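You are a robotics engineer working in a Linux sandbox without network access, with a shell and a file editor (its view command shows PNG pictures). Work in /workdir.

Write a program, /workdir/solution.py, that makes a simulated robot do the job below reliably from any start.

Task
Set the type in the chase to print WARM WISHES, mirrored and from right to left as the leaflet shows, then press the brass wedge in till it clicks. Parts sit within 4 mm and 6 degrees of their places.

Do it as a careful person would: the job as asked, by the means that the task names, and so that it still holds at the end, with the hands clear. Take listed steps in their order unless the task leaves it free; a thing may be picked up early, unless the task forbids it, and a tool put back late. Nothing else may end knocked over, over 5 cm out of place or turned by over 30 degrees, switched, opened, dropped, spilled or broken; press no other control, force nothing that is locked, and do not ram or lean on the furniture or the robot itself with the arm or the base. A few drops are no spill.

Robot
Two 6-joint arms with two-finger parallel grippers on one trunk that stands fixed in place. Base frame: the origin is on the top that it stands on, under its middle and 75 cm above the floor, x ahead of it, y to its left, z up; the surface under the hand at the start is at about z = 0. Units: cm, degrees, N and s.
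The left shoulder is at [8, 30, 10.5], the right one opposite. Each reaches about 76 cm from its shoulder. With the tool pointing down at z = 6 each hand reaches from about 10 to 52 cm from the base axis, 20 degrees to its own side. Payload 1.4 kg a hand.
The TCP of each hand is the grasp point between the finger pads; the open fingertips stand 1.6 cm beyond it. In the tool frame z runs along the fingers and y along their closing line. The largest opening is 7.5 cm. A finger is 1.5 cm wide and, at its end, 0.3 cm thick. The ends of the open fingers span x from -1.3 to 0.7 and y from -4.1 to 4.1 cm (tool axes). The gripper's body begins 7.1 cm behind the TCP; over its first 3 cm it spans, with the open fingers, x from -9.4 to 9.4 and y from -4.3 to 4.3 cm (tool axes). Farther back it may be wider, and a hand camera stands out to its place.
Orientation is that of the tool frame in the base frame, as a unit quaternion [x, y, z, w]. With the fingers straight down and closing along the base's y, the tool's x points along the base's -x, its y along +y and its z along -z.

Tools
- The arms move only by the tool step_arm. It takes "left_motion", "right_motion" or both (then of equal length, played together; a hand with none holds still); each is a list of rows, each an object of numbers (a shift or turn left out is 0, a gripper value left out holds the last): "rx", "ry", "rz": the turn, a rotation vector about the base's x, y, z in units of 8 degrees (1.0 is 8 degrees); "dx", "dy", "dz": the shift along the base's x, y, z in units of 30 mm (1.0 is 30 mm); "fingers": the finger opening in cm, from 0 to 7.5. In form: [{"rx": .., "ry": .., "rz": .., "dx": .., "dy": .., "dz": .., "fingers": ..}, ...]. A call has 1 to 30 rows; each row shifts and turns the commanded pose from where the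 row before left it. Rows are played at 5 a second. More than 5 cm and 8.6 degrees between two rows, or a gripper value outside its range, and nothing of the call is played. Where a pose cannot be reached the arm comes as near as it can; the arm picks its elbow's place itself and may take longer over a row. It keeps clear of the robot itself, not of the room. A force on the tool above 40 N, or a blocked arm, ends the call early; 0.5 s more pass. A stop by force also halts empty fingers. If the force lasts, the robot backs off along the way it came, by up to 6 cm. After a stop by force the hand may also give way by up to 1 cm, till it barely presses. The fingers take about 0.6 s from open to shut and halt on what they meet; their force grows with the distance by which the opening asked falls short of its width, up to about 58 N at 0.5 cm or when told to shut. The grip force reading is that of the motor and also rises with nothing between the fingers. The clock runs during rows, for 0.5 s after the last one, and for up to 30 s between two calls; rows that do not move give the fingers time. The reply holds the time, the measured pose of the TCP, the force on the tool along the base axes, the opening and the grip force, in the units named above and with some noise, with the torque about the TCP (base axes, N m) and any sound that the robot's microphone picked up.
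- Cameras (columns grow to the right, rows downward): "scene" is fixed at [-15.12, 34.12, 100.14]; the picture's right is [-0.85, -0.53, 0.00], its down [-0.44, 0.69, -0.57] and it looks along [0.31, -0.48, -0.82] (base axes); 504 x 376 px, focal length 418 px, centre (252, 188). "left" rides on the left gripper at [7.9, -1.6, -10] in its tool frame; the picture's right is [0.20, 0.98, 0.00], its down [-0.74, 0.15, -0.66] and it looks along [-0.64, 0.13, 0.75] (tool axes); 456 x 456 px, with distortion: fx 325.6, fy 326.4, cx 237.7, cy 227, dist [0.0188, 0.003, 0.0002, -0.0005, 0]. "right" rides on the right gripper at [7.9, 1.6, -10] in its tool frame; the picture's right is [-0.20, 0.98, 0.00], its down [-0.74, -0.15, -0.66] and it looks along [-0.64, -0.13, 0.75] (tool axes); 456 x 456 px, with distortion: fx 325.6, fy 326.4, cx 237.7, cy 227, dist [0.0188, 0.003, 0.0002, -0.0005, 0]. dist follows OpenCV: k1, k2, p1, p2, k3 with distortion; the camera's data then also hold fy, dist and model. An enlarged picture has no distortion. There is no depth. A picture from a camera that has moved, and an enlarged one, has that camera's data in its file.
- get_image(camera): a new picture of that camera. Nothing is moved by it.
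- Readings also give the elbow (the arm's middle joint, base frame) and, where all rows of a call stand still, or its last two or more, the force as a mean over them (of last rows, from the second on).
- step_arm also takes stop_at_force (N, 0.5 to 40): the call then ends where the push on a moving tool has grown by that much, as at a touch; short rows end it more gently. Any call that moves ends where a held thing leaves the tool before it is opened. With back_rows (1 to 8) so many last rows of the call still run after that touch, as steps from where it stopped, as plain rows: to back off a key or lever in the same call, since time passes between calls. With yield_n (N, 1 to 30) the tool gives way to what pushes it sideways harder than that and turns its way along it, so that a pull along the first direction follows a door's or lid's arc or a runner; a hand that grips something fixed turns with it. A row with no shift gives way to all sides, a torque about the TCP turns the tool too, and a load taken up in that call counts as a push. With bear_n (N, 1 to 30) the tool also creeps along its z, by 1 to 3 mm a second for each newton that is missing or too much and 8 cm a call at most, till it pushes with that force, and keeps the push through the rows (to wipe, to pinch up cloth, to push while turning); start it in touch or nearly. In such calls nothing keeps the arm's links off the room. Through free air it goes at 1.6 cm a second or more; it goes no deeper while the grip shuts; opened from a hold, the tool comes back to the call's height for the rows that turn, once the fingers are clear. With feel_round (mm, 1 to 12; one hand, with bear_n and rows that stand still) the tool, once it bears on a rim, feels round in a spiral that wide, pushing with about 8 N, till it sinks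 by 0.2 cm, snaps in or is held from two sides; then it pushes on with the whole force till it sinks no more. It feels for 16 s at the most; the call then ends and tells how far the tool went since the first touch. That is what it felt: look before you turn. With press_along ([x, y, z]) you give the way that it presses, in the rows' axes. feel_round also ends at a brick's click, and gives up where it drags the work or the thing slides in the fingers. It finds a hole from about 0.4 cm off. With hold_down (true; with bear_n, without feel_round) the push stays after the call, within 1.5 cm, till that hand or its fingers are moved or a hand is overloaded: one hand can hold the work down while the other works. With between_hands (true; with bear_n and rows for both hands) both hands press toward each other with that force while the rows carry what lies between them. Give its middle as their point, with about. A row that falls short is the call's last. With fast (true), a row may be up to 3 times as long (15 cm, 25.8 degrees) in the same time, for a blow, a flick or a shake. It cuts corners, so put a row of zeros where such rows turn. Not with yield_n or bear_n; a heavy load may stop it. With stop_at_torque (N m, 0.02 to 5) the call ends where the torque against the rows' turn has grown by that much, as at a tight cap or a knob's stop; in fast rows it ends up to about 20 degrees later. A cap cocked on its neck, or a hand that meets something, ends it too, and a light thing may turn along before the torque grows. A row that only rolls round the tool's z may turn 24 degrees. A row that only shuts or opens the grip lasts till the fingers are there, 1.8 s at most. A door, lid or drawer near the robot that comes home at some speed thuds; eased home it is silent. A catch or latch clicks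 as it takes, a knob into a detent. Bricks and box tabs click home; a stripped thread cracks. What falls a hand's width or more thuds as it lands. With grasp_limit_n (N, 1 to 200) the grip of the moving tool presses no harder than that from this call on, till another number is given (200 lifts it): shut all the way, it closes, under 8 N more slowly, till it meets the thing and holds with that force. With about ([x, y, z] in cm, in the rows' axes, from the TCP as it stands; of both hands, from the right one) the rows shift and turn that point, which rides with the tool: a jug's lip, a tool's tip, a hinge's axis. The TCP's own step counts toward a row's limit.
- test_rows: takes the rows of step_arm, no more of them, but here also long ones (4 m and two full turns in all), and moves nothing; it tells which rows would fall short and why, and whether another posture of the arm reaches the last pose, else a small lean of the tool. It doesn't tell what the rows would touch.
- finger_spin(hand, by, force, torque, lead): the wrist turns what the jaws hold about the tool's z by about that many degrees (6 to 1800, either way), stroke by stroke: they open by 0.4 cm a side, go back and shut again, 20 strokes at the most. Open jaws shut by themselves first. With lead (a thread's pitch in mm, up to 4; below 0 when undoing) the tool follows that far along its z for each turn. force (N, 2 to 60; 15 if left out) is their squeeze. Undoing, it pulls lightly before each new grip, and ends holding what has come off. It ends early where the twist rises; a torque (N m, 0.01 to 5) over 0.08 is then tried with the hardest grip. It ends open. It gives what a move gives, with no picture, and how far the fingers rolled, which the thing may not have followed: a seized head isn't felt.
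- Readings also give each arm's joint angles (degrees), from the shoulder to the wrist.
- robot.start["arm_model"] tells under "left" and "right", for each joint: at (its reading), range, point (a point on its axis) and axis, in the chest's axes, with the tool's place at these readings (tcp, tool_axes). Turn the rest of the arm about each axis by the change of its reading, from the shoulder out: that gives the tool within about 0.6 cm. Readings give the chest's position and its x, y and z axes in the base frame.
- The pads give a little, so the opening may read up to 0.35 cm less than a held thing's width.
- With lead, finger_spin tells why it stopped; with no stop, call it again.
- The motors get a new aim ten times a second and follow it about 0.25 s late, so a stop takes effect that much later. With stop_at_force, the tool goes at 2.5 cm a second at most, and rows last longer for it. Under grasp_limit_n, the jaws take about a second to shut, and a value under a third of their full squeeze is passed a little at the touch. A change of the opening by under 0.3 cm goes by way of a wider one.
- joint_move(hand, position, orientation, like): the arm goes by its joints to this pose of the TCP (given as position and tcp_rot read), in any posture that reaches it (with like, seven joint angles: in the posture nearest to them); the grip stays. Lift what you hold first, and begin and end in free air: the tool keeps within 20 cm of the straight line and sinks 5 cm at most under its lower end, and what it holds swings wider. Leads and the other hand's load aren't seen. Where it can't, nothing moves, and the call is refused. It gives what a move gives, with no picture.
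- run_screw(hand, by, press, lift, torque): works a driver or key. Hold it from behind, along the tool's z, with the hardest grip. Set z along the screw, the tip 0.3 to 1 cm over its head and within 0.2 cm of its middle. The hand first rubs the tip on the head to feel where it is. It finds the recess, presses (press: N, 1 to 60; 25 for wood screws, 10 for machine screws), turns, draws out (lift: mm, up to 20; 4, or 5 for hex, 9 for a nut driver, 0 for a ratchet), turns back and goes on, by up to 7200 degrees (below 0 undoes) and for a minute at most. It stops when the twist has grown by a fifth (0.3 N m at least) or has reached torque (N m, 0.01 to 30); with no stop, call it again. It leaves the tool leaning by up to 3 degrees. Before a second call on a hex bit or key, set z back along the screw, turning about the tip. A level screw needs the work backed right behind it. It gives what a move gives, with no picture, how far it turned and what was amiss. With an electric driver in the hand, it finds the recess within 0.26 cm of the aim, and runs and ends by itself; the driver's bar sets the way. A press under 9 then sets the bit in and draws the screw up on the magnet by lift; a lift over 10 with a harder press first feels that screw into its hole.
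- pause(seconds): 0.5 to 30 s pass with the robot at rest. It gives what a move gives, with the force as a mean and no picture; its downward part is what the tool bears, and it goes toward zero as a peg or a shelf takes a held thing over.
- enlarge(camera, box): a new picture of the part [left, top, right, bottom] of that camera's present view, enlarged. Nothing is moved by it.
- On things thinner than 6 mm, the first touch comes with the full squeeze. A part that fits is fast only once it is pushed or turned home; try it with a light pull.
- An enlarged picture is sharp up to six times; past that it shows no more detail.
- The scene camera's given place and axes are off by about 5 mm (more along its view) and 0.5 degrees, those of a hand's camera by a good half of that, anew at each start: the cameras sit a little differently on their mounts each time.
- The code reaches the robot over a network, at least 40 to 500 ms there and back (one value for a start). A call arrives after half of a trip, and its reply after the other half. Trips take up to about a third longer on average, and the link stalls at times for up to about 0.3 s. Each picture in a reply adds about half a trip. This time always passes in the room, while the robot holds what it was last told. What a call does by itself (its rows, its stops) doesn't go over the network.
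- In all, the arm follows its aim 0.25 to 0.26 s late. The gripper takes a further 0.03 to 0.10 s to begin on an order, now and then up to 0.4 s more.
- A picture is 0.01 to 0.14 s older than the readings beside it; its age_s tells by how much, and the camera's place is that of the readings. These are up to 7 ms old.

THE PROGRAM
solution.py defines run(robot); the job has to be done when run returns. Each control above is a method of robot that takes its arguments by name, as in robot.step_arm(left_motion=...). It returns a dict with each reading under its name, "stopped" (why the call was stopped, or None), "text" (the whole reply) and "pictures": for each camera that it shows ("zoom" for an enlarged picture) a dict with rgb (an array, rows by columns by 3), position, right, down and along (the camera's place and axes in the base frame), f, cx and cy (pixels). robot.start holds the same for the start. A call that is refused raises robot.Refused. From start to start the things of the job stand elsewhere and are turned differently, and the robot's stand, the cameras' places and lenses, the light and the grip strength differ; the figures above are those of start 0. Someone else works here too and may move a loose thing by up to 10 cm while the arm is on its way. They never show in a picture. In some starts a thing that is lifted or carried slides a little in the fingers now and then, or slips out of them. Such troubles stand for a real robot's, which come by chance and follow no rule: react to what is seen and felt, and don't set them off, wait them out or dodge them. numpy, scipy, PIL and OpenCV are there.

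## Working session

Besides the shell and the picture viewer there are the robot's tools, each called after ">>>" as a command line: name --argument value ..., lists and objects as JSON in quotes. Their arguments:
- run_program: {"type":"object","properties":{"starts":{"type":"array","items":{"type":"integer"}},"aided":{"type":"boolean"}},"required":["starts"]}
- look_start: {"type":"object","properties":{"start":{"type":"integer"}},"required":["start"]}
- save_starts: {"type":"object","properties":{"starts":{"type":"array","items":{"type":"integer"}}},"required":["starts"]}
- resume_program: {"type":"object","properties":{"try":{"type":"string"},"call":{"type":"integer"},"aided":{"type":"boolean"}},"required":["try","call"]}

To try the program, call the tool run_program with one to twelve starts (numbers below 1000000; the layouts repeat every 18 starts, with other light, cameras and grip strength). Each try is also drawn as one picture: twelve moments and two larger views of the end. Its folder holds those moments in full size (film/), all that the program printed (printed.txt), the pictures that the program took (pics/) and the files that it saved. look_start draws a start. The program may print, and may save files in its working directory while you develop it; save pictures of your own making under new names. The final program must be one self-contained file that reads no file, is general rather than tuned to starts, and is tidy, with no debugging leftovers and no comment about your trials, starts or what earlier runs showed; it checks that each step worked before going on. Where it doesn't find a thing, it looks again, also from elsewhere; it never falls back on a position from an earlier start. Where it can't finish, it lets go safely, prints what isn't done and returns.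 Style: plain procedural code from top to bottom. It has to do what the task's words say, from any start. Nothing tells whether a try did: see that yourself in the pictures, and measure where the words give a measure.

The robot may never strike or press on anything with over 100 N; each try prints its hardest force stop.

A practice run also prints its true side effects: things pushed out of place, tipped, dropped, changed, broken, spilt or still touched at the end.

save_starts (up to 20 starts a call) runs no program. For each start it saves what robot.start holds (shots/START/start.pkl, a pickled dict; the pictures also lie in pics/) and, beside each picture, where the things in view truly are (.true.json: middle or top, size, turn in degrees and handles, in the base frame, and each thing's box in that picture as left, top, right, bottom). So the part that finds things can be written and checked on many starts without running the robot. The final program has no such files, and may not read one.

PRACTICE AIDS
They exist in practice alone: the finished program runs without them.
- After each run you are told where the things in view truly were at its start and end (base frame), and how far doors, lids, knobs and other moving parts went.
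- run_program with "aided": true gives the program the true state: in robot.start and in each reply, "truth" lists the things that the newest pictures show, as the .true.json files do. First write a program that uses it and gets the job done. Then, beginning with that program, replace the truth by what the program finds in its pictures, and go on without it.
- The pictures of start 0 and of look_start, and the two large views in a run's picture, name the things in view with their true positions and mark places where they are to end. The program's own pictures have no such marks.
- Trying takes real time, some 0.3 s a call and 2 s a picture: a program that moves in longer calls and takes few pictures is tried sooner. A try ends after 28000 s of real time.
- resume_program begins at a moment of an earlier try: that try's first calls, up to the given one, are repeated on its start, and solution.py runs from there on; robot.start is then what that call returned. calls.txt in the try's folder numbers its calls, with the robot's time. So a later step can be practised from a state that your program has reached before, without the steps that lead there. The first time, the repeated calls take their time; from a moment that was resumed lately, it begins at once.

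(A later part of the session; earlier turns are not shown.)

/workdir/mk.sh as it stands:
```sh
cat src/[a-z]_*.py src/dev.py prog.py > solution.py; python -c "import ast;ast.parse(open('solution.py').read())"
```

```bash
cd /workdir && cp solution.py /tmp/prev.py && sh mk.sh && cmp solution.py /tmp/prev.py && echo same; cat sm.sh; cat src/g_work.py
```

```text
same
for d in runs/$1*; do echo "${d#runs/}:"; grep -E "=====|MISSED|TRUE|failed|#|Stuck:|Error|no |SLIP|PRESS|unsure|search|hidden|LINE" $d/out.txt | awk '/TRUE/{l=$0;next} /=====/{printf "%s%s%s%s ", $2,substr($4,1,1),$5,($0~/True/?"":">put"); next} /search/{printf "s";next} /unsure/{printf "u"; next} /MISSED/{printf "MISS ";next} /no plan/{printf "NOPLAN ";next} /the other arm/{printf "o";next} /robot.s body/{printf "b";next} /hover failed/{printf "HOVER ";next} /pick failed/{printf "PICK ";next} /set failed/{printf "SET ";next} /heard: snap/&&/#/{printf "SNAP ";next} {gsub(/ +/," "); printf "{%s} ", substr($0,1,110)}END{print ""; gsub(/,y0|,t0|,2\.0|,-?0\.[01]/,"",l); print l}' | cut -c1-900; done
# ---------------------------------------------------------------- handling the parts

def rise(job, hand, height=HOVER):
    move(job, hand, raised(true_pose(job, hand), height), pace=1.0)


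def load_of(job, hand):
    return true_pose(job, hand) @ job[hand]["held"]["in_hand"]


def has_clicked(job):
    return len(job["line"]) >= len(LINE) and any("snap" in sound or "click" in sound for sound in job["heard"])


def bear_down(job, hand, force):
    play(job, hand, np.zeros((14, 6)), bear_n=force, press_along=[0, 0, -1])


def hover(job, hand, tool, fingers=None):
    """Bring the hand above a pose. A pose that it cannot get to is shunned from then on."""
    make_way(job, hand, tool)
    if travel(job, hand, raised(tool, HOVER), fingers) and can_reach(job, hand, tool):
        return True
    say("   hover failed", difference(raised(tool, HOVER), true_pose(job, hand)))
    job["shunned"].append((hand, tool))
    return False


def sight_thing(job, hand, thing, cm):
    """Find a thing again in the hand's picture, within cm of where it was. Returns it anew, or None.

    S and H look much the same upside down, so each sight adds to the evidence for one way round.
    """
    kind, place = thing["kind"], place_of(thing)
    view, boxes = look(job, hand, place, 10 + 4 * cm), obstacles(job, place, thing)
    read_colours(job, view)
    found = refit(view, kind, thing["pose"], cm, 1.5 * cm, 4, boxes)
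    say("   sight", kind, f2(found, ("sight", "body", "ink", "like", "score", "tan", "brass")), found and difference(found["pose"], thing["pose"]))
    if found is None or found["body"] < 0.55 or found["tan"] < 0.35 and not is_sure(found):
        return None
    evidence = thing["evidence"]
    if kind in "SH":
        ways = [refit(view, kind, found["pose"] @ spin(Z, turn), 0.08, 0.3, 1.5, boxes) or found for turn in (0, 180)]
        evidence += ways[0]["score"] - ways[1]["score"]
        say("   way round", kind, round(evidence, 2), [(round(w["score"], 2), round(w["ink"], 2), round(w["like"], 2)) for w in ways], true_turn(job, kind, found["pose"]))
        if evidence < -0.5:
            found, evidence = ways[1], -evidence
    forget(job, thing)
    job["things"].append({**record(job, found, thing), "sure": thing["sure"], "looks": thing["looks"], "evidence": evidence})
    calibrate(job, hand)
    return job["things"][-1]


def pick(job, thing, grip):
    """Take a thing off the table. Returns whether the hand holds it."""
    hand, to_tool, lying = grip["hand"], inverse(grip["in_hand"]), levelled(thing["kind"], thing["pose"])
    tool = lying @ to_tool
    if not hover(job, hand, tool, grip["width"] + SPREAD):
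        return False
    for cm, height in ((0.6, 3.0), (0.25, 0.0)):
        place = place_of(thing)
        thing = None if thing["camera"] == "scene" else sight_thing(job, hand, thing, cm)
        if thing is None or np.linalg.norm(difference(thing["pose"], lying)[3:]) > 90:
            rise(job, hand, max(0.0, 9 - true_pose(job, hand)[2, 3]))
            if thing is None:
                job["shunned"].append((hand, tool))
                glance(job, hand, place, 24)
            return False
        tool = thing["pose"] @ to_tool
        move(job, hand, raised(tool, height + 0.3), pace=0.8)
        settle(job, hand, raised(tool, height), 0.4 if height else 0.15, 1.5)
    say("   at", difference(tool, true_pose(job, hand)))
    if is_at(job, hand, tool, 0.5, 4):
        set_fingers(job, hand, 0)
        width = max(opening(job, hand), WIDTH["I"]) if grip["loose"] else grip["width"]
        job[hand]["held"] = {**grip, "as_taken": grip["in_hand"], "width": width, "from": thing["pose"]}
    say("   closed", opening(job, hand), job["now"][hand + "_grasp_force"])
    if not is_holding(job, hand):
        job["shunned"].append((hand, tool))
        release(job, hand, grip["width"] + SPREAD)
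        return False
    forget(job, thing)
    rise(job, hand)
    return True


def release(job, hand, width):
    job[hand]["held"] = None
    set_fingers(job, hand, width)
    rise(job, hand)
    open_wide(job, hand)


def sight_load(job, hand, view):
    """Find how the load sits between the fingers: about as it was taken, unless it has clearly slid."""
    held, tool = job[hand]["held"], tool_in(job, view)
    view = {**view, "clear": clear_of_robot(job, view, [np.sign(job[hand]["lens"][1, 3])])}
    load = tool @ held["as_taken"]
    pivot = frame(tool[:3, :3], middle_of(held["kind"], load))
    boxes = boxes_of(CHASE, job["chase"]["pose"])
    found, slid = (fit(view, held["kind"], load, np.array([cm, 0.08, cm, 1.2, degrees, 1.2]), pivot, boxes)
                   for cm, degrees in ((0.15, 1.5), (0.6, 15)))
    if slid and (found is None or slid["score"] > found["score"] + 1.0):
        found = slid
    say("   load", f2(found), found and difference(inverse(tool) @ found["pose"], held["as_taken"]), found is slid)
    if found is None or found["body"] < 0.5:
        return False
    held["in_hand"] = inverse(tool) @ found["pose"]
    if found is slid:
        held["as_taken"] = held["in_hand"]
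    return True


def sight_work(job, hand, span, reach):
    """Look at the load and at the chase around it. Returns whether both are there."""
    view = look(job, hand, load_of(job, hand)[:3, 3], span)
    if not (is_holding(job, hand) and sight_load(job, hand, view)):
        return False
    load = boxes_of(job[hand]["held"]["kind"], load_of(job, hand))
    return sight_chase(job, view, reach, load) or sight_chase(job, view, 2 * reach, load)


def load_in_chase(job, hand):
    return inverse(job["chase"]["pose"]) @ load_of(job, hand)


def tool_for(job, hand, pose):
    """The tool's pose that puts the load into a pose in the chase's frame."""
    return job["chase"]["pose"] @ pose @ inverse(job[hand]["held"]["in_hand"])


def steer(job, hand, goal, within, tries=4):
    """Bring the load within these distances, along the chase's axes, of a pose. Returns False where it is blocked.

    Along an axis with no limit the load is left to the rails. A push that gets it no farther is taken back.
    """
    unmade = np.zeros(3)
    for turn in range(tries + 1):
        miss = difference(goal, load_in_chase(job, hand))
        say("      steer", -miss, np.round(job["now"][hand + "_ft_force"]))
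        if (np.abs(miss[:3]) < within).all() and np.abs(miss[3:]).max() < 1.5 or has_clicked(job):
            break
        if turn > 1 and np.linalg.norm(unmade) > 1.4:
            play(job, hand, [np.r_[0.5 * unit(unmade) - unmade, 0, 0, 0] / 2] * 2)
            say("      blocked", unmade)
            return False
        tool = tool_for(job, hand, shift(*-miss[:3] * np.isinf(within)) @ goal)
        if turn == tries or move(job, hand, tool, pace=0.6):
            break
        unmade += difference(tool, true_pose(job, hand))[:3]
    return True


def follow(job, hand, poses):
    """Lead the load through poses in the chase's frame. Returns False where it has got onto a rail.

    Its height and its place along the channel are corrected on the way. Across, the soft arm gives way to the rails.
    """
    lifted, side = 0.0, np.sign((poses[1] - poses[0])[1, 3])
    for before, pose in zip(poses, poses[1:]):
        miss = (load_in_chase(job, hand) - before)[:3, 3]
        say("      follow", load_in_chase(job, hand)[1, 3].round(2), difference(load_in_chase(job, hand), before), np.round(job["now"][hand + "_ft_force"]))
        if load_in_chase(job, hand)[1, 3] * side > 0.5:
            return False
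        lift = np.clip(lifted - np.clip(0.8 * miss[2], -0.15, 0.25), -0.6, 0.5) - lifted
        lifted += lift
        step = difference(tool_for(job, hand, shift(-0.5 * miss[0], 0, lift) @ pose), tool_for(job, hand, before))
        play(job, hand, [step / 2] * 2)
    return True


def rolled(entry, side, roll, across, depth):
    """A part's pose, rolled to one side, with its foot so far off to that side and its lower edge so far below the rails."""
    height = RAIL_TOP - depth + DEPTH / 2 * np.sin(np.radians(roll))
    return shift(entry[0, 3], side * across, height) @ spin(X, -side * roll) @ frame(entry[:3, :3])


def is_between_rails(job, hand):
    across, height = load_in_chase(job, hand)[1:3, 3]
    return abs(across) < 0.22 and height < RAIL_TOP - 0.35 or abs(across) < 0.42 and height < FLOOR + 0.35


def tilt_in(job, hand, entry, side, roll, deeper):
    """Dip one lower edge of the load between the rails, lay its side against a rail and level it as it goes down."""
    steer(job, hand, rolled(entry, side, roll, -0.45, -1.5), (0.4, 0.4, 0.4), 2)
    if not sight_work(job, hand, 20, 0.25):
        return False
    steer(job, hand, rolled(entry, side, roll, -0.5, -0.35), (0.25, 0.2, 0.25), 3)
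    dip = 0.028 * roll + deeper
    ways = ((1, -0.42, dip), (1, -0.14, dip), (1, 0.14, dip + 0.05), (1, 0.42, dip + 0.12), (0.85, 0.68, 0.7),
            (0.56, 0.68, 0.75), (0.28, 0.68, 0.75), (0, 0.5, 0.75), (0, 0, 0.75))
    poses = [rolled(entry, side, share * roll, across, depth) for share, across, depth in ways]
    steer(job, hand, poses[0], (0.4, 0.3, 0.12), 2)
    if not (follow(job, hand, poses) and sight_work(job, hand, 20, 0.25)):
        return False
    say("      led", difference(load_in_chase(job, hand), entry), np.round(job["now"][hand + "_ft_force"]))
    if abs(load_in_chase(job, hand)[1, 3]) < 0.22:
        steer(job, hand, poses[-1], (0.4, np.inf, 0.25), 2)
    return is_between_rails(job, hand)


def look_over(job, hand, entry):
    """Hover where the end of the line, or of the channel, shows in front of the load, and look."""
    tool, chase = tool_for(job, hand, entry), job["chase"]["pose"]
    mark = min(line_end(job) + 1.5, 9.5) if entry[0, 3] > -6.5 else -10.0
    back = mark - 2.5 * np.sign(tool[:3, 0] @ chase[:3, 0]) - entry[0, 3]
    make_way(job, hand, tool)
    for share in (1, 0.5, 0):
        if travel(job, hand, raised(tool_for(job, hand, shift(share * back) @ entry), HOVER)):
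            return sight_work(job, hand, 40, 2)
    job["shunned"].append((hand, tool))
    return False


def lower_in(job, hand, entry, slot):
    """Bring the load down between the rails and into its slot. Returns whether it is there."""
    tool = tool_for(job, hand, entry)
    tools = np.array([tool] + [tool_for(job, hand, rolled(entry, side, roll, -0.4, 0.4)) for side, roll in ROLLS])
    joints, spare = joints_for(job[hand], tools)
    gaps = table_gap(job, hand, tools, DEPTH, obstacles(job, tool[:3, 3]))
    room = np.minimum(room_gap(job, hand, joints, DEPTH), 3 * gaps)[1:]
    merit = np.minimum(spare[1:], 8) + 4 * np.minimum(room, 1) + ROLLS[:, 1] / 4 + np.minimum(spare[1:], 30) / 60
    say("   rolls", spare, gaps, room)
    rolls = []
    if gaps[0] > -0.7 and can_reach(job, hand, tool):
        move(job, hand, tool_for(job, hand, raised(entry, 4.0)))
        rolls = [ROLLS[index] for index in np.argsort(-merit) if can_reach(job, hand, tools[index + 1])]
    if not rolls:
        say("   no room to set it")
        job["shunned"].append((hand, tool))
    deeper = 0.1 * (job[hand]["held"]["kind"] == WEDGE)
    for side, roll in np.repeat(rolls[:2], 2, axis=0):
        if tilt_in(job, hand, entry, side, roll, deeper) and slide_up(job, hand, slot) or has_clicked(job):
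            return True
        say("   MISSED", side * roll, load_in_chase(job, hand)[:3, 3] - entry[:3, 3])
        deeper = np.clip(deeper + 0.16 * np.sign(side * load_in_chase(job, hand)[1, 3]), -0.2, 0.35)
        rise(job, hand, FLOOR + 3.5 - load_in_chase(job, hand)[2, 3])
    rise(job, hand, FLOOR + HOVER - load_in_chase(job, hand)[2, 3])
    return False


def slide_up(job, hand, slot):
    """Slide the load along the channel to its slot and stand it on the floor. Returns whether it stands there."""
    for _ in range(3):
        free = steer(job, hand, raised(slot, 0.3), (0.07, np.inf, 0.2), 3)
        sight_work(job, hand, 22, 0.2)
        if not free or abs(load_in_chase(job, hand)[0, 3] - slot[0, 3]) < 0.12:
            break
    if free and is_between_rails(job, hand):
        steer(job, hand, shift(NUDGE[len(job["line"])], 0, 0.2) @ slot, (0.1, np.inf, 0.25), 2)
    if is_between_rails(job, hand):
        steer(job, hand, slot, (np.inf, np.inf, 0.12), 2)
    say("      final", difference(load_in_chase(job, hand), slot), np.round(job["now"][hand + "_ft_force"]))
    return is_between_rails(job, hand) and load_in_chase(job, hand)[2, 3] < FLOOR + 0.45


def seat_of(job, view, kind, slot):
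    """How a part sits near a slot, in the chase's frame; None unless it stands between the rails there."""
    chase = job["chase"]["pose"]
    found = fit(view, kind, chase @ slot, np.array([0.25, 0.15, 0.25, 2, 2, 2]), chase @ raised(slot, BODY), boxes_of(CHASE, chase))
    if found is None:
        return None
    seat = inverse(chase) @ found["pose"]
    miss = np.abs(difference(seat, slot))
    say("   seat", f2(found), difference(seat, slot))
    plain = found["body"] > (0.75 if kind == WEDGE else 0.45) and found["score"] > 0
    return seat if plain and (miss < (0.8, 0.3, 0.5, 7, 7, 6)).all() else None


def set_in_line(job, hand):
    """Put the load into its slot. Returns whether it is seen to stand there; else it is held still or lies astray."""
    kind, slot = (job[hand]["held"][key] for key in ("kind", "slot"))
    entry = entry_of(kind, slot)
    if not look_over(job, hand, entry):
        return False
    calibrate(job, hand)
    if not lower_in(job, hand, entry, slot):
        return False
    if kind == WEDGE and not has_clicked(job):
        bear_down(job, hand, 10)
        say("   HELD PRESS", difference(load_in_chase(job, hand), slot), np.round(job["now"][hand + "_ft_force"]), job["heard"])
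    release(job, hand, DEPTH + 1.0)
    view = look(job, hand, carry(job["chase"]["pose"], slot[:3, 3]), 22)
    found = sight_chase(job, view, 0.4, boxes_of(kind, job["chase"]["pose"] @ slot))
    if found and seat_of(job, view, kind, slot) is not None or has_clicked(job):
        set_line(job, job["line"] + [(kind, slot)])
        return True
    lose(job, carry(job["chase"]["pose"], slot[:3, 3]))
    return False


def put_down(job, hand, pose):
    held = job[hand]["held"]
    if not hover(job, hand, pose @ inverse(held["in_hand"])):
        return False
    if not held["loose"]:
        sight_load(job, hand, look(job, hand, load_of(job, hand)[:3, 3], 12))
    tool = pose @ inverse(held["in_hand"])
    move(job, hand, raised(tool, 0.6), pace=0.8)
    settle(job, hand, tool, 0.1, 1.5, 2)
    say("   put", difference(tool, true_pose(job, hand)), np.round(job["now"][hand + "_ft_force"]))
    release(job, hand, held["width"] + SPREAD)
    notice(job, look(job, hand, pose[:3, 3], 14))
    return True


def set_aside(job, hand):
    """Put the load down on bare wood, on the face that is lowest now, or else back where it was."""
    held, load = job[hand]["held"], load_of(job, hand)
    spots = np.repeat(free_spots(job, load[:3, 3]), 12, axis=0)
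    lying = held["from"] if held["loose"] else FACES[face_of(load)]
    for lag in (0, 6, -6, 13, -13):
        turns = spin(Z, np.arange(len(spots)) * 30.0) @ lying @ spin(held["in_hand"][1, :3], lag)
        poses = resting(held["kind"], turns, spots)
        costs = grip_costs(job, [held], poses, obstacles(job, spots))[0] + np.arange(len(spots)) / 150
        if any(put_down(job, hand, poses[index]) for index in np.argsort(costs)[:4] if costs[index] < np.inf):
            return
    if not put_down(job, hand, held["from"]):
        raise Stuck("there is no room to put a part down")
```

>>> run_program --starts '[59,68,56,69,58,67,60,63]' --aided true

```text
start 59: the program ran to its end; ended at 1062 s after 696 calls; force stops 0; side effects: none; picture: runs/027_start59/film.png
truly, at the start (base frame, cm): type chase middle [17.5, -18.7, 0.9], turned 89.0 degrees; letter w block middle [22.7, 20.3, 1.2], turned -65.0 degrees; letter a block middle [39.0, -34.8, 1.2], turned 10.0 degrees; letter r block middle [32.8, -1.8, 1.6], turned -53.0 degrees; letter m block middle [29.1, -24.7, 1.2], turned -79.0 degrees; snowflake block middle [31.7, -10.3, 1.2], turned -28.0 degrees; letter w block middle [28.9, -56.8, 1.2], turned -175.0 degrees; letter i block middle [26.2, -18.0, 1.2], turned 49.0 degrees; letter s block middle [30.7, -18.0, 1.2], turned 124.0 degrees; letter h block middle [3.5, -48.2, 1.2], turned 67.0 degrees; letter e block middle [10.7, -2.8, 1.2], turned -159.0 degrees; letter s block middle [28.5, -30.1, 1.2], turned -155.0 degrees; brass wedge middle [25.4, -8.9, 1.6], turned -77.0 degrees; round album tag middle [39.5, 29.0, 1.8], turned -86.0 degrees; type leaflet middle [52.8, -23.7, 13.3], turned -88.0 degrees; printed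 proof card middle [35.5, -23.0, 0.1], turned -93.0 degrees
truly, at the end (base frame, cm): type chase middle [17.5, -18.7, 0.9], turned 89.0 degrees; letter w block middle [17.8, -8.9, 2.0], turned 89.0 degrees; letter a block middle [17.7, -11.2, 2.0], turned 89.0 degrees; letter r block middle [17.6, -13.0, 2.0], turned 89.0 degrees; letter m block middle [17.6, -15.0, 2.0], turned 89.0 degrees; snowflake block middle [17.6, -17.3, 2.0], turned 89.0 degrees; letter w block middle [17.5, -19.6, 2.0], turned 89.0 degrees; letter i block middle [17.5, -21.4, 2.0], turned 89.0 degrees; letter s block middle [17.5, -22.6, 2.0], turned 89.0 degrees; letter h block middle [17.4, -24.3, 2.0], turned 90.0 degrees; letter e block middle [17.4, -25.9, 2.0], turned 88.0 degrees; letter s block middle [17.3, -27.4, 2.0], turned 88.0 degrees; brass wedge middle [17.3, -29.1, 2.4], turned 88.0 degrees; letter t block middle [24.5, -43.5, 1.6], turned -88.0 degrees; red type tray middle [24.5, -43.5, 0.4], turned -90.0 degrees; printed proof card middle [35.5, -23.0, 0.1], turned -93.0 degrees
The line is set and the wedge has clicked home.
1068

start 68: the program ran to its end; ended at 900 s after 733 calls; force stops 0; side effects: none; picture: runs/027_start68/film.png
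truly, at the start (base frame, cm): type chase middle [21.5, 2.3, 0.9], turned 168.0 degrees; letter w block middle [19.3, 25.0, 1.2], turned -131.0 degrees; letter r block middle [39.8, 34.0, 1.2], turned 140.0 degrees; letter m block middle [14.9, -40.6, 1.2], turned -9.0 degrees; snowflake block middle [30.0, 25.6, 1.6], turned 157.0 degrees; letter w block middle [42.8, 4.0, 1.2], turned 79.0 degrees; letter i block middle [14.3, 16.9, 1.2], turned -9.0 degrees; letter s block middle [14.2, -19.6, 1.2], turned -18.0 degrees; letter h block middle [11.2, -14.1, 1.2], turned 172.0 degrees; letter e block middle [42.9, -4.2, 1.4], turned 58.0 degrees; letter s block middle [44.8, -30.1, 1.2], turned -42.0 degrees; brass wedge middle [42.3, 8.9, 1.6], turned 82.0 degrees; letter o block middle [37.2, 20.5, 1.6], turned -96.0 degrees; letter t block middle [29.5, -28.5, 1.6], turned -88.0 degrees; red type tray middle [29.5, -28.5, 0.4], turned -90.0 degrees; green type tray middle [31.2, 20.5, 0.4], turned -90.0 degrees
truly, at the end (base frame, cm): type chase middle [21.5, 2.3, 0.9], turned 168.0 degrees; letter w block middle [22.4, 2.1, 2.0], turned 168.0 degrees; letter a block middle [14.1, 3.8, 2.0], turned 168.0 degrees; letter r block middle [15.9, 3.5, 2.0], turned 168.0 degrees; letter m block middle [17.9, 3.0, 2.0], turned 168.0 degrees; snowflake block middle [20.1, 2.6, 2.0], turned 168.0 degrees; letter w block middle [11.9, 4.3, 2.0], turned 168.0 degrees; letter i block middle [24.1, 1.7, 2.0], turned -12.0 degrees; letter s block middle [25.3, 1.4, 2.0], turned 168.0 degrees; letter h block middle [26.9, 1.1, 2.0], turned 168.0 degrees; letter e block middle [28.5, 0.7, 2.0], turned 168.0 degrees; letter s block middle [29.9, 0.5, 2.0], turned 168.0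 degrees; brass wedge middle [31.6, 0.1, 2.4], turned 167.0 degrees; letter t block middle [29.5, -28.5, 1.6], turned -88.0 degrees; red type tray middle [29.5, -28.5, 0.4], turned -90.0 degrees; green type tray middle [31.2, 20.5, 0.4], turned -90.0 degrees
The line is set and the wedge has clicked home.
964

start 56: the program ran to its end; ended at 906 s after 745 calls; force stops 1, the hardest at 44 N; side effects: none; picture: runs/027_start56/film.png
truly, at the start (base frame, cm): type chase middle [30.4, -25.9, 1.0], turned -2.0 degrees; letter w block middle [51.6, 1.1, 1.2], turned 108.0 degrees; letter a block middle [23.4, -44.5, 1.6], turned -35.0 degrees; letter r block middle [34.0, 8.4, 1.2], turned -112.0 degrees; letter m block middle [35.4, -53.0, 1.6], turned -81.0 degrees; snowflake block middle [26.3, -10.0, 1.2], turned -46.0 degrees; letter w block middle [27.4, -34.6, 1.2], turned -89.0 degrees; letter i block middle [44.3, -16.9, 1.2], turned 12.0 degrees; letter s block middle [32.5, -36.5, 1.2], turned 158.0 degrees; letter h block middle [46.6, -52.3, 1.2], turned 52.0 degrees; letter e block middle [24.5, 15.7, 0.7], turned 76.0 degrees; letter s block middle [10.8, -49.1, 1.2], turned 152.0 degrees; brass wedge middle [34.4, -15.1, 1.6], turned -136.0 degrees; round album tag middle [44.5, 24.0, 1.8], turned -86.0 degrees; printed proof card middle [40.7, -27.4, 0.1], turned -91.0 degrees; snowflake stud middle [32.8, 29.5, 0.4], turned -90.0 degrees
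truly, at the end (base frame, cm): type chase middle [30.5, -26.0, 1.0], turned -2.0 degrees; letter w block middle [40.3, -26.3, 2.1], turned -2.0 degrees; letter a block middle [38.0, -26.3, 2.1], turned -2.0 degrees; letter r block middle [36.2, -26.2, 2.1], turned -2.0 degrees; letter m block middle [34.2, -26.1, 2.1], turned -2.0 degrees; snowflake block middle [31.9, -26.0, 2.1], turned -2.0 degrees; letter w block middle [29.6, -25.9, 2.1], turned -2.0 degrees; letter i block middle [27.8, -25.9, 2.0], turned -2.0 degrees; letter s block middle [26.6, -25.9, 2.0], turned -2.0 degrees; letter h block middle [24.9, -25.8, 2.0], turned -2.0 degrees; letter e block middle [23.3, -25.7, 2.0], turned -2.0 degrees; letter s block middle [21.8, -25.7, 2.0], turned -2.0 degrees; brass wedge middle [20.1, -25.6, 2.4], turned 177.0 degrees; printed proof card middle [40.7, -27.5, 0.1], turned -91.0 degrees; type leaflet middle [58.2, -25.9, 13.3], turned -90.0 degrees; snowflake stud middle [27.5, 29.5, 0.4], turned -90.0 degrees
The line is set and the wedge has clicked home.
1002

start 69: the program ran to its end; ended at 782 s after 673 calls; force stops 0; side effects: none; picture: runs/027_start69/film.png
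truly, at the start (base frame, cm): type chase middle [27.9, -12.3, 0.9], turned -88.0 degrees; letter w block middle [36.2, -5.4, 1.2], turned -27.0 degrees; letter a block middle [18.2, -3.6, 1.2], turned -123.0 degrees; letter r block middle [43.2, 13.1, 1.2], turned -31.0 degrees; letter m block middle [40.3, -22.9, 1.4], turned 2.0 degrees; snowflake block middle [31.5, 15.8, 1.6], turned -134.0 degrees; letter w block middle [36.8, -35.7, 1.6], turned 155.0 degrees; letter i block middle [38.2, 23.5, 1.2], turned 105.0 degrees; letter s block middle [11.7, -41.3, 1.2], turned 103.0 degrees; letter h block middle [39.2, -30.0, 1.6], turned 156.0 degrees; letter e block middle [41.4, -5.8, 1.2], turned -34.0 degrees; letter s block middle [18.2, -41.4, 1.2], turned -145.0 degrees; brass wedge middle [45.3, -9.1, 0.7], turned -130.0 degrees; round album tag middle [44.5, 34.0, 1.8], turned -86.0 degrees; paper leaf spray middle [31.0, 32.5, 1.1], turned -90.0 degrees; leaf rest middle [31.0, 32.5, 0.4], turned -90.0 degrees
truly, at the end (base frame, cm): type chase middle [27.9, -12.3, 0.9], turned -88.0 degrees; letter w block middle [28.2, -22.1, 2.0], turned -88.0 degrees; letter a block middle [28.1, -19.8, 2.0], turned -88.0 degrees; letter r block middle [28.1, -18.0, 2.0], turned -88.0 degrees; letter m block middle [28.0, -16.0, 2.0], turned -88.0 degrees; snowflake block middle [27.9, -13.7, 2.0], turned 92.0 degrees; letter w block middle [27.9, -11.4, 2.0], turned -88.0 degrees; letter i block middle [27.8, -9.6, 2.0], turned 92.0 degrees; letter s block middle [27.7, -3.7, 2.0], turned -89.0 degrees; letter h block middle [27.8, -6.7, 2.0], turned -88.0 degrees; letter e block middle [27.7, -5.1, 2.0], turned -88.0 degrees; letter s block middle [27.8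, -8.4, 2.0], turned -88.0 degrees; brass wedge middle [27.6, -1.9, 2.4], turned -89.0 degrees; letter n block middle [23.5, 11.5, 1.6], turned -94.0 degrees; green type tray middle [29.5, 11.5, 0.4], turned -90.0 degrees; letter o block middle [35.5, 11.5, 1.6], turned -96.0 degrees
The line is set and the wedge has clicked home.
893

start 58: the program ran to its end; ended at 1120 s after 729 calls; force stops 0; side effects: none; picture: runs/027_start58/film.png
truly, at the start (base frame, cm): type chase middle [23.0, -3.0, 0.9], turned -85.0 degrees; letter w block middle [43.5, -4.4, 1.4], turned 64.0 degrees; letter a block middle [43.2, -32.9, 1.2], turned -175.0 degrees; letter r block middle [47.2, 23.8, 1.2], turned 73.0 degrees; snowflake block middle [35.6, 36.9, 1.2], turned 167.0 degrees; letter w block middle [35.5, -32.6, 1.6], turned -111.0 degrees; letter i block middle [15.7, 15.6, 1.2], turned 66.0 degrees; letter s block middle [35.8, -9.9, 1.2], turned 122.0 degrees; letter h block middle [36.1, 2.2, 1.2], turned -92.0 degrees; letter e block middle [44.0, 31.7, 1.2], turned 111.0 degrees; letter s block middle [13.1, -29.5, 1.2], turned 16.0 degrees; brass wedge middle [40.3, 8.5, 1.6], turned -76.0 degrees; letter o block middle [35.5, 21.5, 1.6], turned -96.0 degrees; letter t block middle [28.5, -28.2, 1.6], turned -95.0 degrees; red type tray middle [28.5, -28.2, 0.4], turned -97.0 degrees; green type tray middle [29.5, 21.5, 0.4], turned -90.0 degrees
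truly, at the end (base frame, cm): type chase middle [23.0, -3.0, 0.9], turned -85.0 degrees; letter w block middle [22.9, -2.1, 2.0], turned -85.0 degrees; letter a block middle [23.7, -10.6, 2.0], turned -85.0 degrees; letter r block middle [23.5, -8.7, 2.0], turned -85.0 degrees; letter m block middle [23.3, -6.7, 2.0], turned -85.0 degrees; snowflake block middle [23.1, -4.5, 2.0], turned 95.0 degrees; letter w block middle [23.9, -12.8, 2.0], turned -85.0 degrees; letter i block middle [22.7, -0.4, 2.0], turned 95.0 degrees; letter s block middle [22.6, 0.8, 2.0], turned -85.0 degrees; letter h block middle [22.5, 2.5, 2.0], turned -85.0 degrees; letter e block middle [22.3, 4.1, 2.0], turned -85.0 degrees; letter s block middle [22.2, 5.6, 2.0], turned -85.0 degrees; brass wedge middle [22.0, 7.3, 2.4], turned -85.0 degrees; green type tray middle [29.5, 21.5, 0.4], turned -90.0 degrees; letter n block middle [23.5, 21.5, 1.6], turned -94.0 degrees; letter o block middle [35.5, 21.5, 1.6], turned -96.0 degrees
The line is set and the wedge has clicked home.
1131

start 67: the program ran to its end; ended at 995 s after 705 calls; force stops 0; side effects: none; picture: runs/027_start67/film.png
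truly, at the start (base frame, cm): type chase middle [18.8, -47.8, 0.9], turned 173.0 degrees; letter w block middle [15.1, -30.3, 1.2], turned -77.0 degrees; letter a block middle [15.6, -57.8, 1.2], turned -86.0 degrees; letter r block middle [13.1, -16.0, 1.2], turned -97.0 degrees; snowflake block middle [43.6, -37.5, 1.2], turned 116.0 degrees; letter s block middle [31.0, -37.0, 1.2], turned 177.0 degrees; letter h block middle [28.0, -56.6, 1.2], turned 45.0 degrees; letter e block middle [38.0, -33.3, 1.2], turned -146.0 degrees; letter s block middle [42.3, -68.8, 1.2], turned -8.0 degrees; brass wedge middle [42.7, -30.7, 1.6], turned -10.0 degrees; blue album page middle [44.5, 35.0, 2.0], turned -89.0 degrees; page rest middle [44.5, 35.0, 0.7], turned -90.0 degrees; teal album cover middle [44.5, 19.5, 2.3], turned -91.0 degrees; letter o block middle [35.5, -18.5, 1.6], turned -96.0 degrees; album back board middle [27.0, 35.0, 3.8], turned -90.0 degrees; thumb nut middle [28.5, 21.5, 0.7], turned -90.0 degrees
truly, at the end (base frame, cm): type chase middle [17.8, -47.8, 0.9], turned 174.0 degrees; letter w block middle [8.1, -46.6, 2.0], turned 174.0 degrees; letter a block middle [10.3, -46.9, 2.0], turned 174.0 degrees; letter r block middle [12.1, -47.1, 2.0], turned 174.0 degrees; letter m block middle [14.1, -47.3, 2.0], turned 174.0 degrees; snowflake block middle [16.4, -47.6, 2.0], turned 174.0 degrees; letter w block middle [18.7, -47.9, 2.0], turned 174.0 degrees; letter i block middle [20.4, -48.1, 2.0], turned -6.0 degrees; letter s block middle [21.7, -48.2, 2.0], turned 174.0 degrees; letter h block middle [23.3, -48.4, 2.0], turned 174.0 degrees; letter e block middle [24.9, -48.5, 2.0], turned 174.0 degrees; letter s block middle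 [26.4, -48.7, 2.0], turned 174.0 degrees; brass wedge middle [28.1, -48.9, 2.4], turned -6.0 degrees; album back board middle [27.0, 35.0, 3.8], turned -90.0 degrees; thumb nut middle [28.5, 21.5, 0.7], turned -90.0 degrees; thumb nut middle [22.5, 21.5, 0.7], turned -90.0 degrees
The line is set and the wedge has clicked home.
1020

start 60: the program ran to its end; ended at 961 s after 760 calls; force stops 0; side effects: none; picture: runs/027_start60/film.png
truly, at the start (base frame, cm): type chase middle [26.5, -3.5, 0.9], turned -90.0 degrees; letter w block middle [40.2, 35.2, 1.2], turned -167.0 degrees; letter a block middle [14.2, -29.0, 1.2], turned 129.0 degrees; letter r block middle [36.2, 1.0, 1.2], turned 0.0 degrees; letter m block middle [30.5, -41.9, 1.2], turned 28.0 degrees; snowflake block middle [30.7, 33.3, 1.2], turned 25.0 degrees; letter w block middle [41.3, 3.7, 1.2], turned -123.0 degrees; letter i block middle [42.4, 12.3, 1.2], turned -42.0 degrees; letter s block middle [11.2, -13.1, 1.2], turned 56.0 degrees; letter h block middle [16.1, -4.0, 1.2], turned -41.0 degrees; letter e block middle [36.5, -8.5, 1.3], turned 80.0 degrees; letter s block middle [16.1, -19.3, 1.2], turned -98.0 degrees; brass wedge middle [41.8, -3.4, 1.8], turned -21.0 degrees; letter o block middle [35.5, 21.5, 1.6], turned -96.0 degrees; letter t block middle [29.5, -28.5, 1.6], turned -88.0 degrees; red type tray middle [29.5, -28.5, 0.4], turned -90.0 degrees
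truly, at the end (base frame, cm): type chase middle [26.5, -3.5, 0.9], turned -90.0 degrees; letter w block middle [26.5, -13.3, 2.0], turned -90.0 degrees; letter a block middle [26.5, -11.1, 2.0], turned -90.0 degrees; letter r block middle [26.5, -9.2, 2.0], turned -90.0 degrees; letter m block middle [26.5, -7.2, 2.0], turned -90.0 degrees; snowflake block middle [26.5, -5.0, 2.0], turned -90.0 degrees; letter w block middle [26.5, -2.6, 2.0], turned -90.0 degrees; letter i block middle [26.5, -0.9, 2.0], turned -90.0 degrees; letter s block middle [26.5, 5.1, 2.0], turned -90.0 degrees; letter h block middle [26.5, 2.0, 2.0], turned -90.0 degrees; letter e block middle [26.5, 3.6, 2.0], turned -90.0 degrees; letter s block middle [26.5, 0.4, 2.0], turned -90.0 degrees; brass wedge middle [26.5, 6.8, 2.4], turned 89.0 degrees; green type tray middle [29.5, 21.5, 0.4], turned -90.0 degrees; letter o block middle [35.5, 21.5, 1.6], turned -96.0 degrees; letter t block middle [29.5, -28.5, 1.6], turned -88.0 degrees
The line is set and the wedge has clicked home.
1007

start 63: the program ran to its end; ended at 655 s after 625 calls; force stops 0; side effects: none; picture: runs/027_start63/film.png
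truly, at the start (base frame, cm): type chase middle [30.5, -22.2, 0.9], turned -87.0 degrees; letter w block middle [43.6, 4.3, 1.2], turned -120.0 degrees; letter a block middle [18.9, -25.0, 1.2], turned 136.0 degrees; letter r block middle [44.1, -17.9, 1.2], turned -115.0 degrees; letter m block middle [44.5, -31.8, 1.3], turned 149.0 degrees; snowflake block middle [31.1, 4.0, 1.6], turned 151.0 degrees; letter w block middle [14.8, -47.7, 1.2], turned -3.0 degrees; letter s block middle [13.7, -27.6, 1.2], turned 83.0 degrees; letter h block middle [14.2, -55.2, 1.2], turned 103.0 degrees; letter e block middle [11.9, -7.6, 1.2], turned 3.0 degrees; letter s block middle [40.4, -33.4, 1.4], turned 176.0 degrees; brass wedge middle [38.7, -13.1, 1.6], turned 118.0 degrees; printed proof card middle [40.5, -30.2, 0.1], turned -90.0 degrees; round album tag middle [44.5, 24.0, 1.8], turned -86.0 degrees; snowflake stud middle [32.8, 29.5, 0.4], turned -90.0 degrees; teal album cover middle [44.5, 39.5, 2.3], turned -91.0 degrees
truly, at the end (base frame, cm): type chase middle [30.5, -22.2, 0.9], turned -87.0 degrees; letter w block middle [30.5, -21.3, 2.0], turned -87.0 degrees; letter a block middle [30.9, -29.8, 2.0], turned -87.0 degrees; letter r block middle [30.8, -27.9, 2.0], turned -87.0 degrees; letter m block middle [30.7, -25.9, 2.0], turned -87.0 degrees; snowflake block middle [30.6, -23.7, 2.0], turned 93.0 degrees; letter w block middle [31.0, -32.0, 2.0], turned -87.0 degrees; letter i block middle [30.5, -19.6, 2.0], turned -87.0 degrees; letter s block middle [30.1, -13.5, 2.0], turned -87.0 degrees; letter h block middle [30.3, -16.7, 2.0], turned -87.0 degrees; letter e block middle [30.2, -15.0, 2.0], turned -88.0 degrees; letter s block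 middle [30.4, -18.3, 2.0], turned -87.0 degrees; brass wedge middle [30.1, -11.9, 2.4], turned 93.0 degrees; printed proof card middle [40.5, -30.2, 0.1], turned -90.0 degrees; paper leaf spray middle [31.0, 22.5, 1.1], turned -90.0 degrees; paper rose middle [21.5, 23.0, 0.8], turned -90.0 degrees
The line is set and the wedge has clicked home.
776
```

```bash
cd /workdir && sh sm.sh 027 | cut -c1-620; grep -h "HELD PRESS" runs/027*/out.txt
```

```text
027_start56:
Wr26>put Wr14 Ar14 Rl0>put Rr0 PICK Rr0 Mr36 { # 278 step_arm stopped in row 1 (right hand): the force on the tool passed its limit at 44 N (the readings ar} *r0 Wr0 Ir26 Sr0>put Sr0 uuusssHr14>put Hr0 El-31>put uEr0 Sr-31>put Sr-12 wedger-12 SNAP 
TRUE chase [30.5, -26.0, 1.0] -2.0:  W(9.8) A(7.5) R(5.7) M(3.7) *(1.4) W(-0.9) I(-2.7,1.9) S(-3.9,1.9) H(-5.6,1.9) E(-7.2,1.9) S(-8.7,1.9) wedge(-10.4,2.3,y179)
027_start58:
Wr-24>put Wr0 Ar14 Rl36>put Rr0 uusMr0 *l14 Wr26>put uWl14 Ir14 Sr14 Hl14 El0 Sl36>put ooooPICK ooSl43>put ooooouSl0 wedgel14 SNAP { HELD PRESS [ 0.09 0.07 -0.13 0.28 -0.25 0.12] [-1. -0. 12.] ['heard: snap']} 
TRUE chase [23.0, -3.0, 0.9] -85.0:  W(-0.9) A(7.6) R(5.7) M(3.7) *(1.5,y-180) W(9.8) I(-2.6,y-180) S(-3.8) H(-5.5) E(-7.1) S(-8.6) wedge(-10.3,2.4)
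027_start59:
Wl0>put PICK Wl-12>put Wl14 Ar26 Rr0 Mr0 *r0 sssssWr43>put Wr0 Ir0 Sr0 Hr0>put Hr0 Er0 Sr14 wedger0>put PICK wedger-24 SNAP 
TRUE chase [17.5, -18.7, 0.9] 89.0:  W(9.8) A(7.5) R(5.7) M(3.7) *(1.4) W(-0.9) I(-2.7) S(-3.9) H(-5.6,y1) E(-7.2,y-1) S(-8.7,y-1) wedge(-10.4,2.4,y-1)
027_start60:
Wl0>put Wr0 Al-31>put Ar0>put Ar0 Rl14 Mr43>put uMr0 *l14 Wr26 Il14 Sl26 Hl0 Er14>put El0 Sr0>put Sl0 wedger26 SNAP { HELD PRESS [-0.26 -0.22 -0.11 -0.03 0.25 -0.15] [2. 0. 9.] ['heard: snap']} 
TRUE chase [26.5, -3.5, 0.9] -90.0:  W(9.8) A(7.6) R(5.7) M(3.7) *(1.5) W(-0.9) I(-2.6) S(-8.6) H(-5.5) E(-7.1) S(-3.9) wedge(-10.3,2.4,y179)
027_start63:
Wr0 Ar0 Rr26 Mr36 *r0 Wr26 Il36 Sr-24>put Sr14 Hr26 Er0 Sr0 wedger0 SNAP 
TRUE chase [30.5, -22.2, 0.9] -87.0:  W(-0.9) A(7.6) R(5.7) M(3.7) *(1.5,y-180) W(9.8) I(-2.6) S(-8.7) H(-5.5) E(-7.2,y-1) S(-3.9) wedge(-10.3,2.4,y-180)
027_start67:
Wr-31>put Wr0 Ar0 Rr-12 PICK Rr-24 ussMr26 MISS *r26 Wr0>put Wr0 Ir0 Sr0 Hr0 Er0 Sr26>put PICK Sr36>put Sr0 wedger14 SNAP { HELD PRESS [-0.22 -0.05 -0.24 0.14 -0.03 -0.13] [ 1. -3. 12.] ['heard: snap']} 
TRUE chase [17.8, -47.8, 0.9] 174.0:  W(9.8,-0.2) A(7.6) R(5.7) M(3.7) *(1.4) W(-0.9) I(-2.6,y-180) S(-3.9) H(-5.5) E(-7.1) S(-8.6) wedge(-10.4,2.4,y-180)
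027_start68:
Wr26 ussAr-31>put Ar0 Rl0 PICK sRl0 Mr36>put PICK Mr-31>put Mr0 *l0 Wl0 Il-12 Sr-12 Hr-12 Er-12>put El0 Sr0>put Sr14 wedgel14 SNAP { HELD PRESS [-0.21 -0.06 -0.26 0.35 0.54 -0.07] [ 2. -3. 10.] ['heard: snap']} 
TRUE chase [21.5, 2.3, 0.9] 168.0:  W(-0.9) A(7.6) R(5.7) M(3.7) *(1.4) W(9.8) I(-2.7,y-180) S(-3.9) H(-5.5) E(-7.2) S(-8.6) wedge(-10.3,2.4,y-1)
027_start69:
Wr0 Ar0 Rl26 Mr0>put Mr0 *l14 uWr14 Il14 Sr0 Hr0 Er0 Sr0>put Sr0 wedger-12>put wedger43>put wedgel14 SNAP { HELD PRESS [ 0.07 0. -0.18 0.12 -0.52 -0.05] [ 2. -3. 9.] ['heard: snap']} 
TRUE chase [27.9, -12.3, 0.9] -88.0:  W(9.8) A(7.5) R(5.7) M(3.7) *(1.4,y-180) W(-0.9) I(-2.7,y-180) S(-8.6,y-1) H(-5.6) E(-7.2) S(-3.9) wedge(-10.4,2.4,y-1)
   HELD PRESS [ 0.09  0.07 -0.13  0.28 -0.25  0.12] [-1. -0. 12.] ['heard: snap']
   HELD PRESS [-0.26 -0.22 -0.11 -0.03  0.25 -0.15] [2. 0. 9.] ['heard: snap']
   HELD PRESS [-0.22 -0.05 -0.24  0.14 -0.03 -0.13] [ 1. -3. 12.] ['heard: snap']
   HELD PRESS [-0.21 -0.06 -0.26  0.35  0.54 -0.07] [ 2. -3. 10.] ['heard: snap']
   HELD PRESS [ 0.07  0.   -0.18  0.12 -0.52 -0.05] [ 2. -3.  9.] ['heard: snap']
```

```bash
cd /workdir && grep -n -B22 -A14 "passed its limit" runs/027_start56/out.txt | cut -c1-260
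```

```text
183-      steer [-0.4  -0.04 -0.24  0.31  0.89 -0.96] [-5.  0. 11.]
184-      steer [-0.21 -0.01 -0.22  0.64  0.75 -0.81] [-6. -1.  8.]
185-      steer [-0.11  0.09 -0.19  0.55  0.66 -0.09] [-6. -2. 16.]
186-   load sight 0.59 body 0.81 ink 0.00 score 4.10 [ 0.03 -0.01 -0.07 -0.02 -0.1   0.14] False
187-   chase 0.2 sight 0.34 body 0.65 ink 0.00 score 12.05 [ 0.05 -0.05 -0.   -0.57 -0.17 -0.03]
188-      steer [-0.2   0.14 -0.2   1.03  0.78  0.1 ] [-6. -2. 16.]
189-      steer [-0.2   0.15 -0.11  0.25  0.49  0.11] [-5. -3. 19.]
190-      steer [-0.18  0.16 -0.06 -0.17  0.43  0.16] [-10.  -4.  14.]
191-      steer [-0.17  0.04 -0.14 -0.27  0.58 -0.14] [-6. -2. 19.]
192-   load sight 0.59 body 0.80 ink 0.00 score 4.05 [ 0.01 -0.02 -0.04 -0.08 -0.08  0.07] False
193-   chase 0.2 sight 0.35 body 0.65 ink 0.00 score 11.99 [ 0.05 -0.01  0.05 -0.25 -0.1  -0.  ]
194-      steer [-0.18  0.04 -0.19 -0.04  0.7  -0.05] [-6. -2. 19.]
195-      steer [-0.19  0.1  -0.19 -0.15  0.7   0.15] [-6. -1. 17.]
196-      steer [-0.15 -0.03 -0.18 -0.09  0.7  -0.2 ] [-8.  0. 20.]
197-      steer [-0.14 -0.03 -0.08  0.08  0.34  0.01] [-8.  1. 22.]
198-   load sight 0.64 body 0.81 ink 0.00 score 4.47 [-0.01 -0.03 -0.01  0.01 -0.12  0.26] False
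199-   chase 0.2 sight 0.35 body 0.64 ink 0.00 score 11.50 [ 0.05 -0.08  0.   -0.05 -0.08 -0.13]
200-      steer [-0.51  0.05  0.01  0.23  0.38 -0.05] [-8.  1. 22.]
201-      steer [-0.61  0.02 -0.36  0.27  1.26 -0.17] [-15.  -1.  25.]
202-      steer [-0.46  0.01 -0.44  0.01  1.51  0.09] [-17.   0.  33.]
203-      steer [-0.11  0.01 -0.24  0.01  1.51  0.09] [-17.   0.  33.]
204-      steer [-0.11  0.03 -0.15  0.06  1.25 -0.01] [-17.  -0.  36.]
205:   # 278 step_arm stopped in row 1 (right hand): the force on the tool passed its limit at 44 N (the readings are from after the stop); the commanded pose is now the measured one []
206-      final [-0.52  0.24 -0.02  0.81  1.94  0.23] [-4. -1.  1.]
207-   chase 0.4 sight 0.35 body 0.68 ink 0.54 score 12.16 [-0.2   0.12 -0.1  -0.03 -0.21  0.27]
208-   seat sight 0.89 body 0.84 ink 0.41 score 4.72 [-0.24  0.04  0.14 -1.15  1.03 -0.1 ]
209-TRUE chase [30.5, -25.9, 1.0] -2.0:  W(9.8,0.0,2.0,y0,t0) A(7.5,-0.0,2.0,y0,t0) R(5.6,-0.0,2.0,y1,t0) M(3.2,0.0,2.0,y1,t0)
210-===== * 282 right 0  cam -1.0 face 0 [ 25.97 -10.04   1.02] True 372
211-   sight * sight 1.00 body 0.90 ink 0.58 like 0.89 score 9.80 tan 0.78 brass 0.00 [-0.26  0.05  0.02 -0.18  1.14 -0.6 ]
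212-   sight * sight 1.00 body 0.86 ink 0.49 like 0.88 score 7.67 tan 0.80 brass 0.00 [ 0.02 -0.03  0.    0.27 -0.33  0.28]
213-   at [ 0.09  0.03 -0.08  0.01 -0.23 -0.15]
214-   closed 2.48 58.7
215-   load sight 0.78 body 0.85 ink 0.56 score 5.63 [-0.13  0.   -0.05 -0.29  0.32 -0.09] False
216-   chase 2 sight 0.55 body 0.70 ink 0.51 score 20.16 [-0.51 -0.02 -0.11 -0.79  0.44 -0.05]
217-   rolls [35.32 28.16 35.07 30.2  35.08] [0.16 0.66 0.68 0.7  0.72] [1.98 2.03 2.11 2.16]
218-      steer [  0.15  -0.47   1.14 -16.86   0.45   0.05] [4. 0. 1.]
219-      steer [ 0.04  0.03  0.04 -0.57 -0.33 -0.2 ] [ 4. -0.  2.]
```

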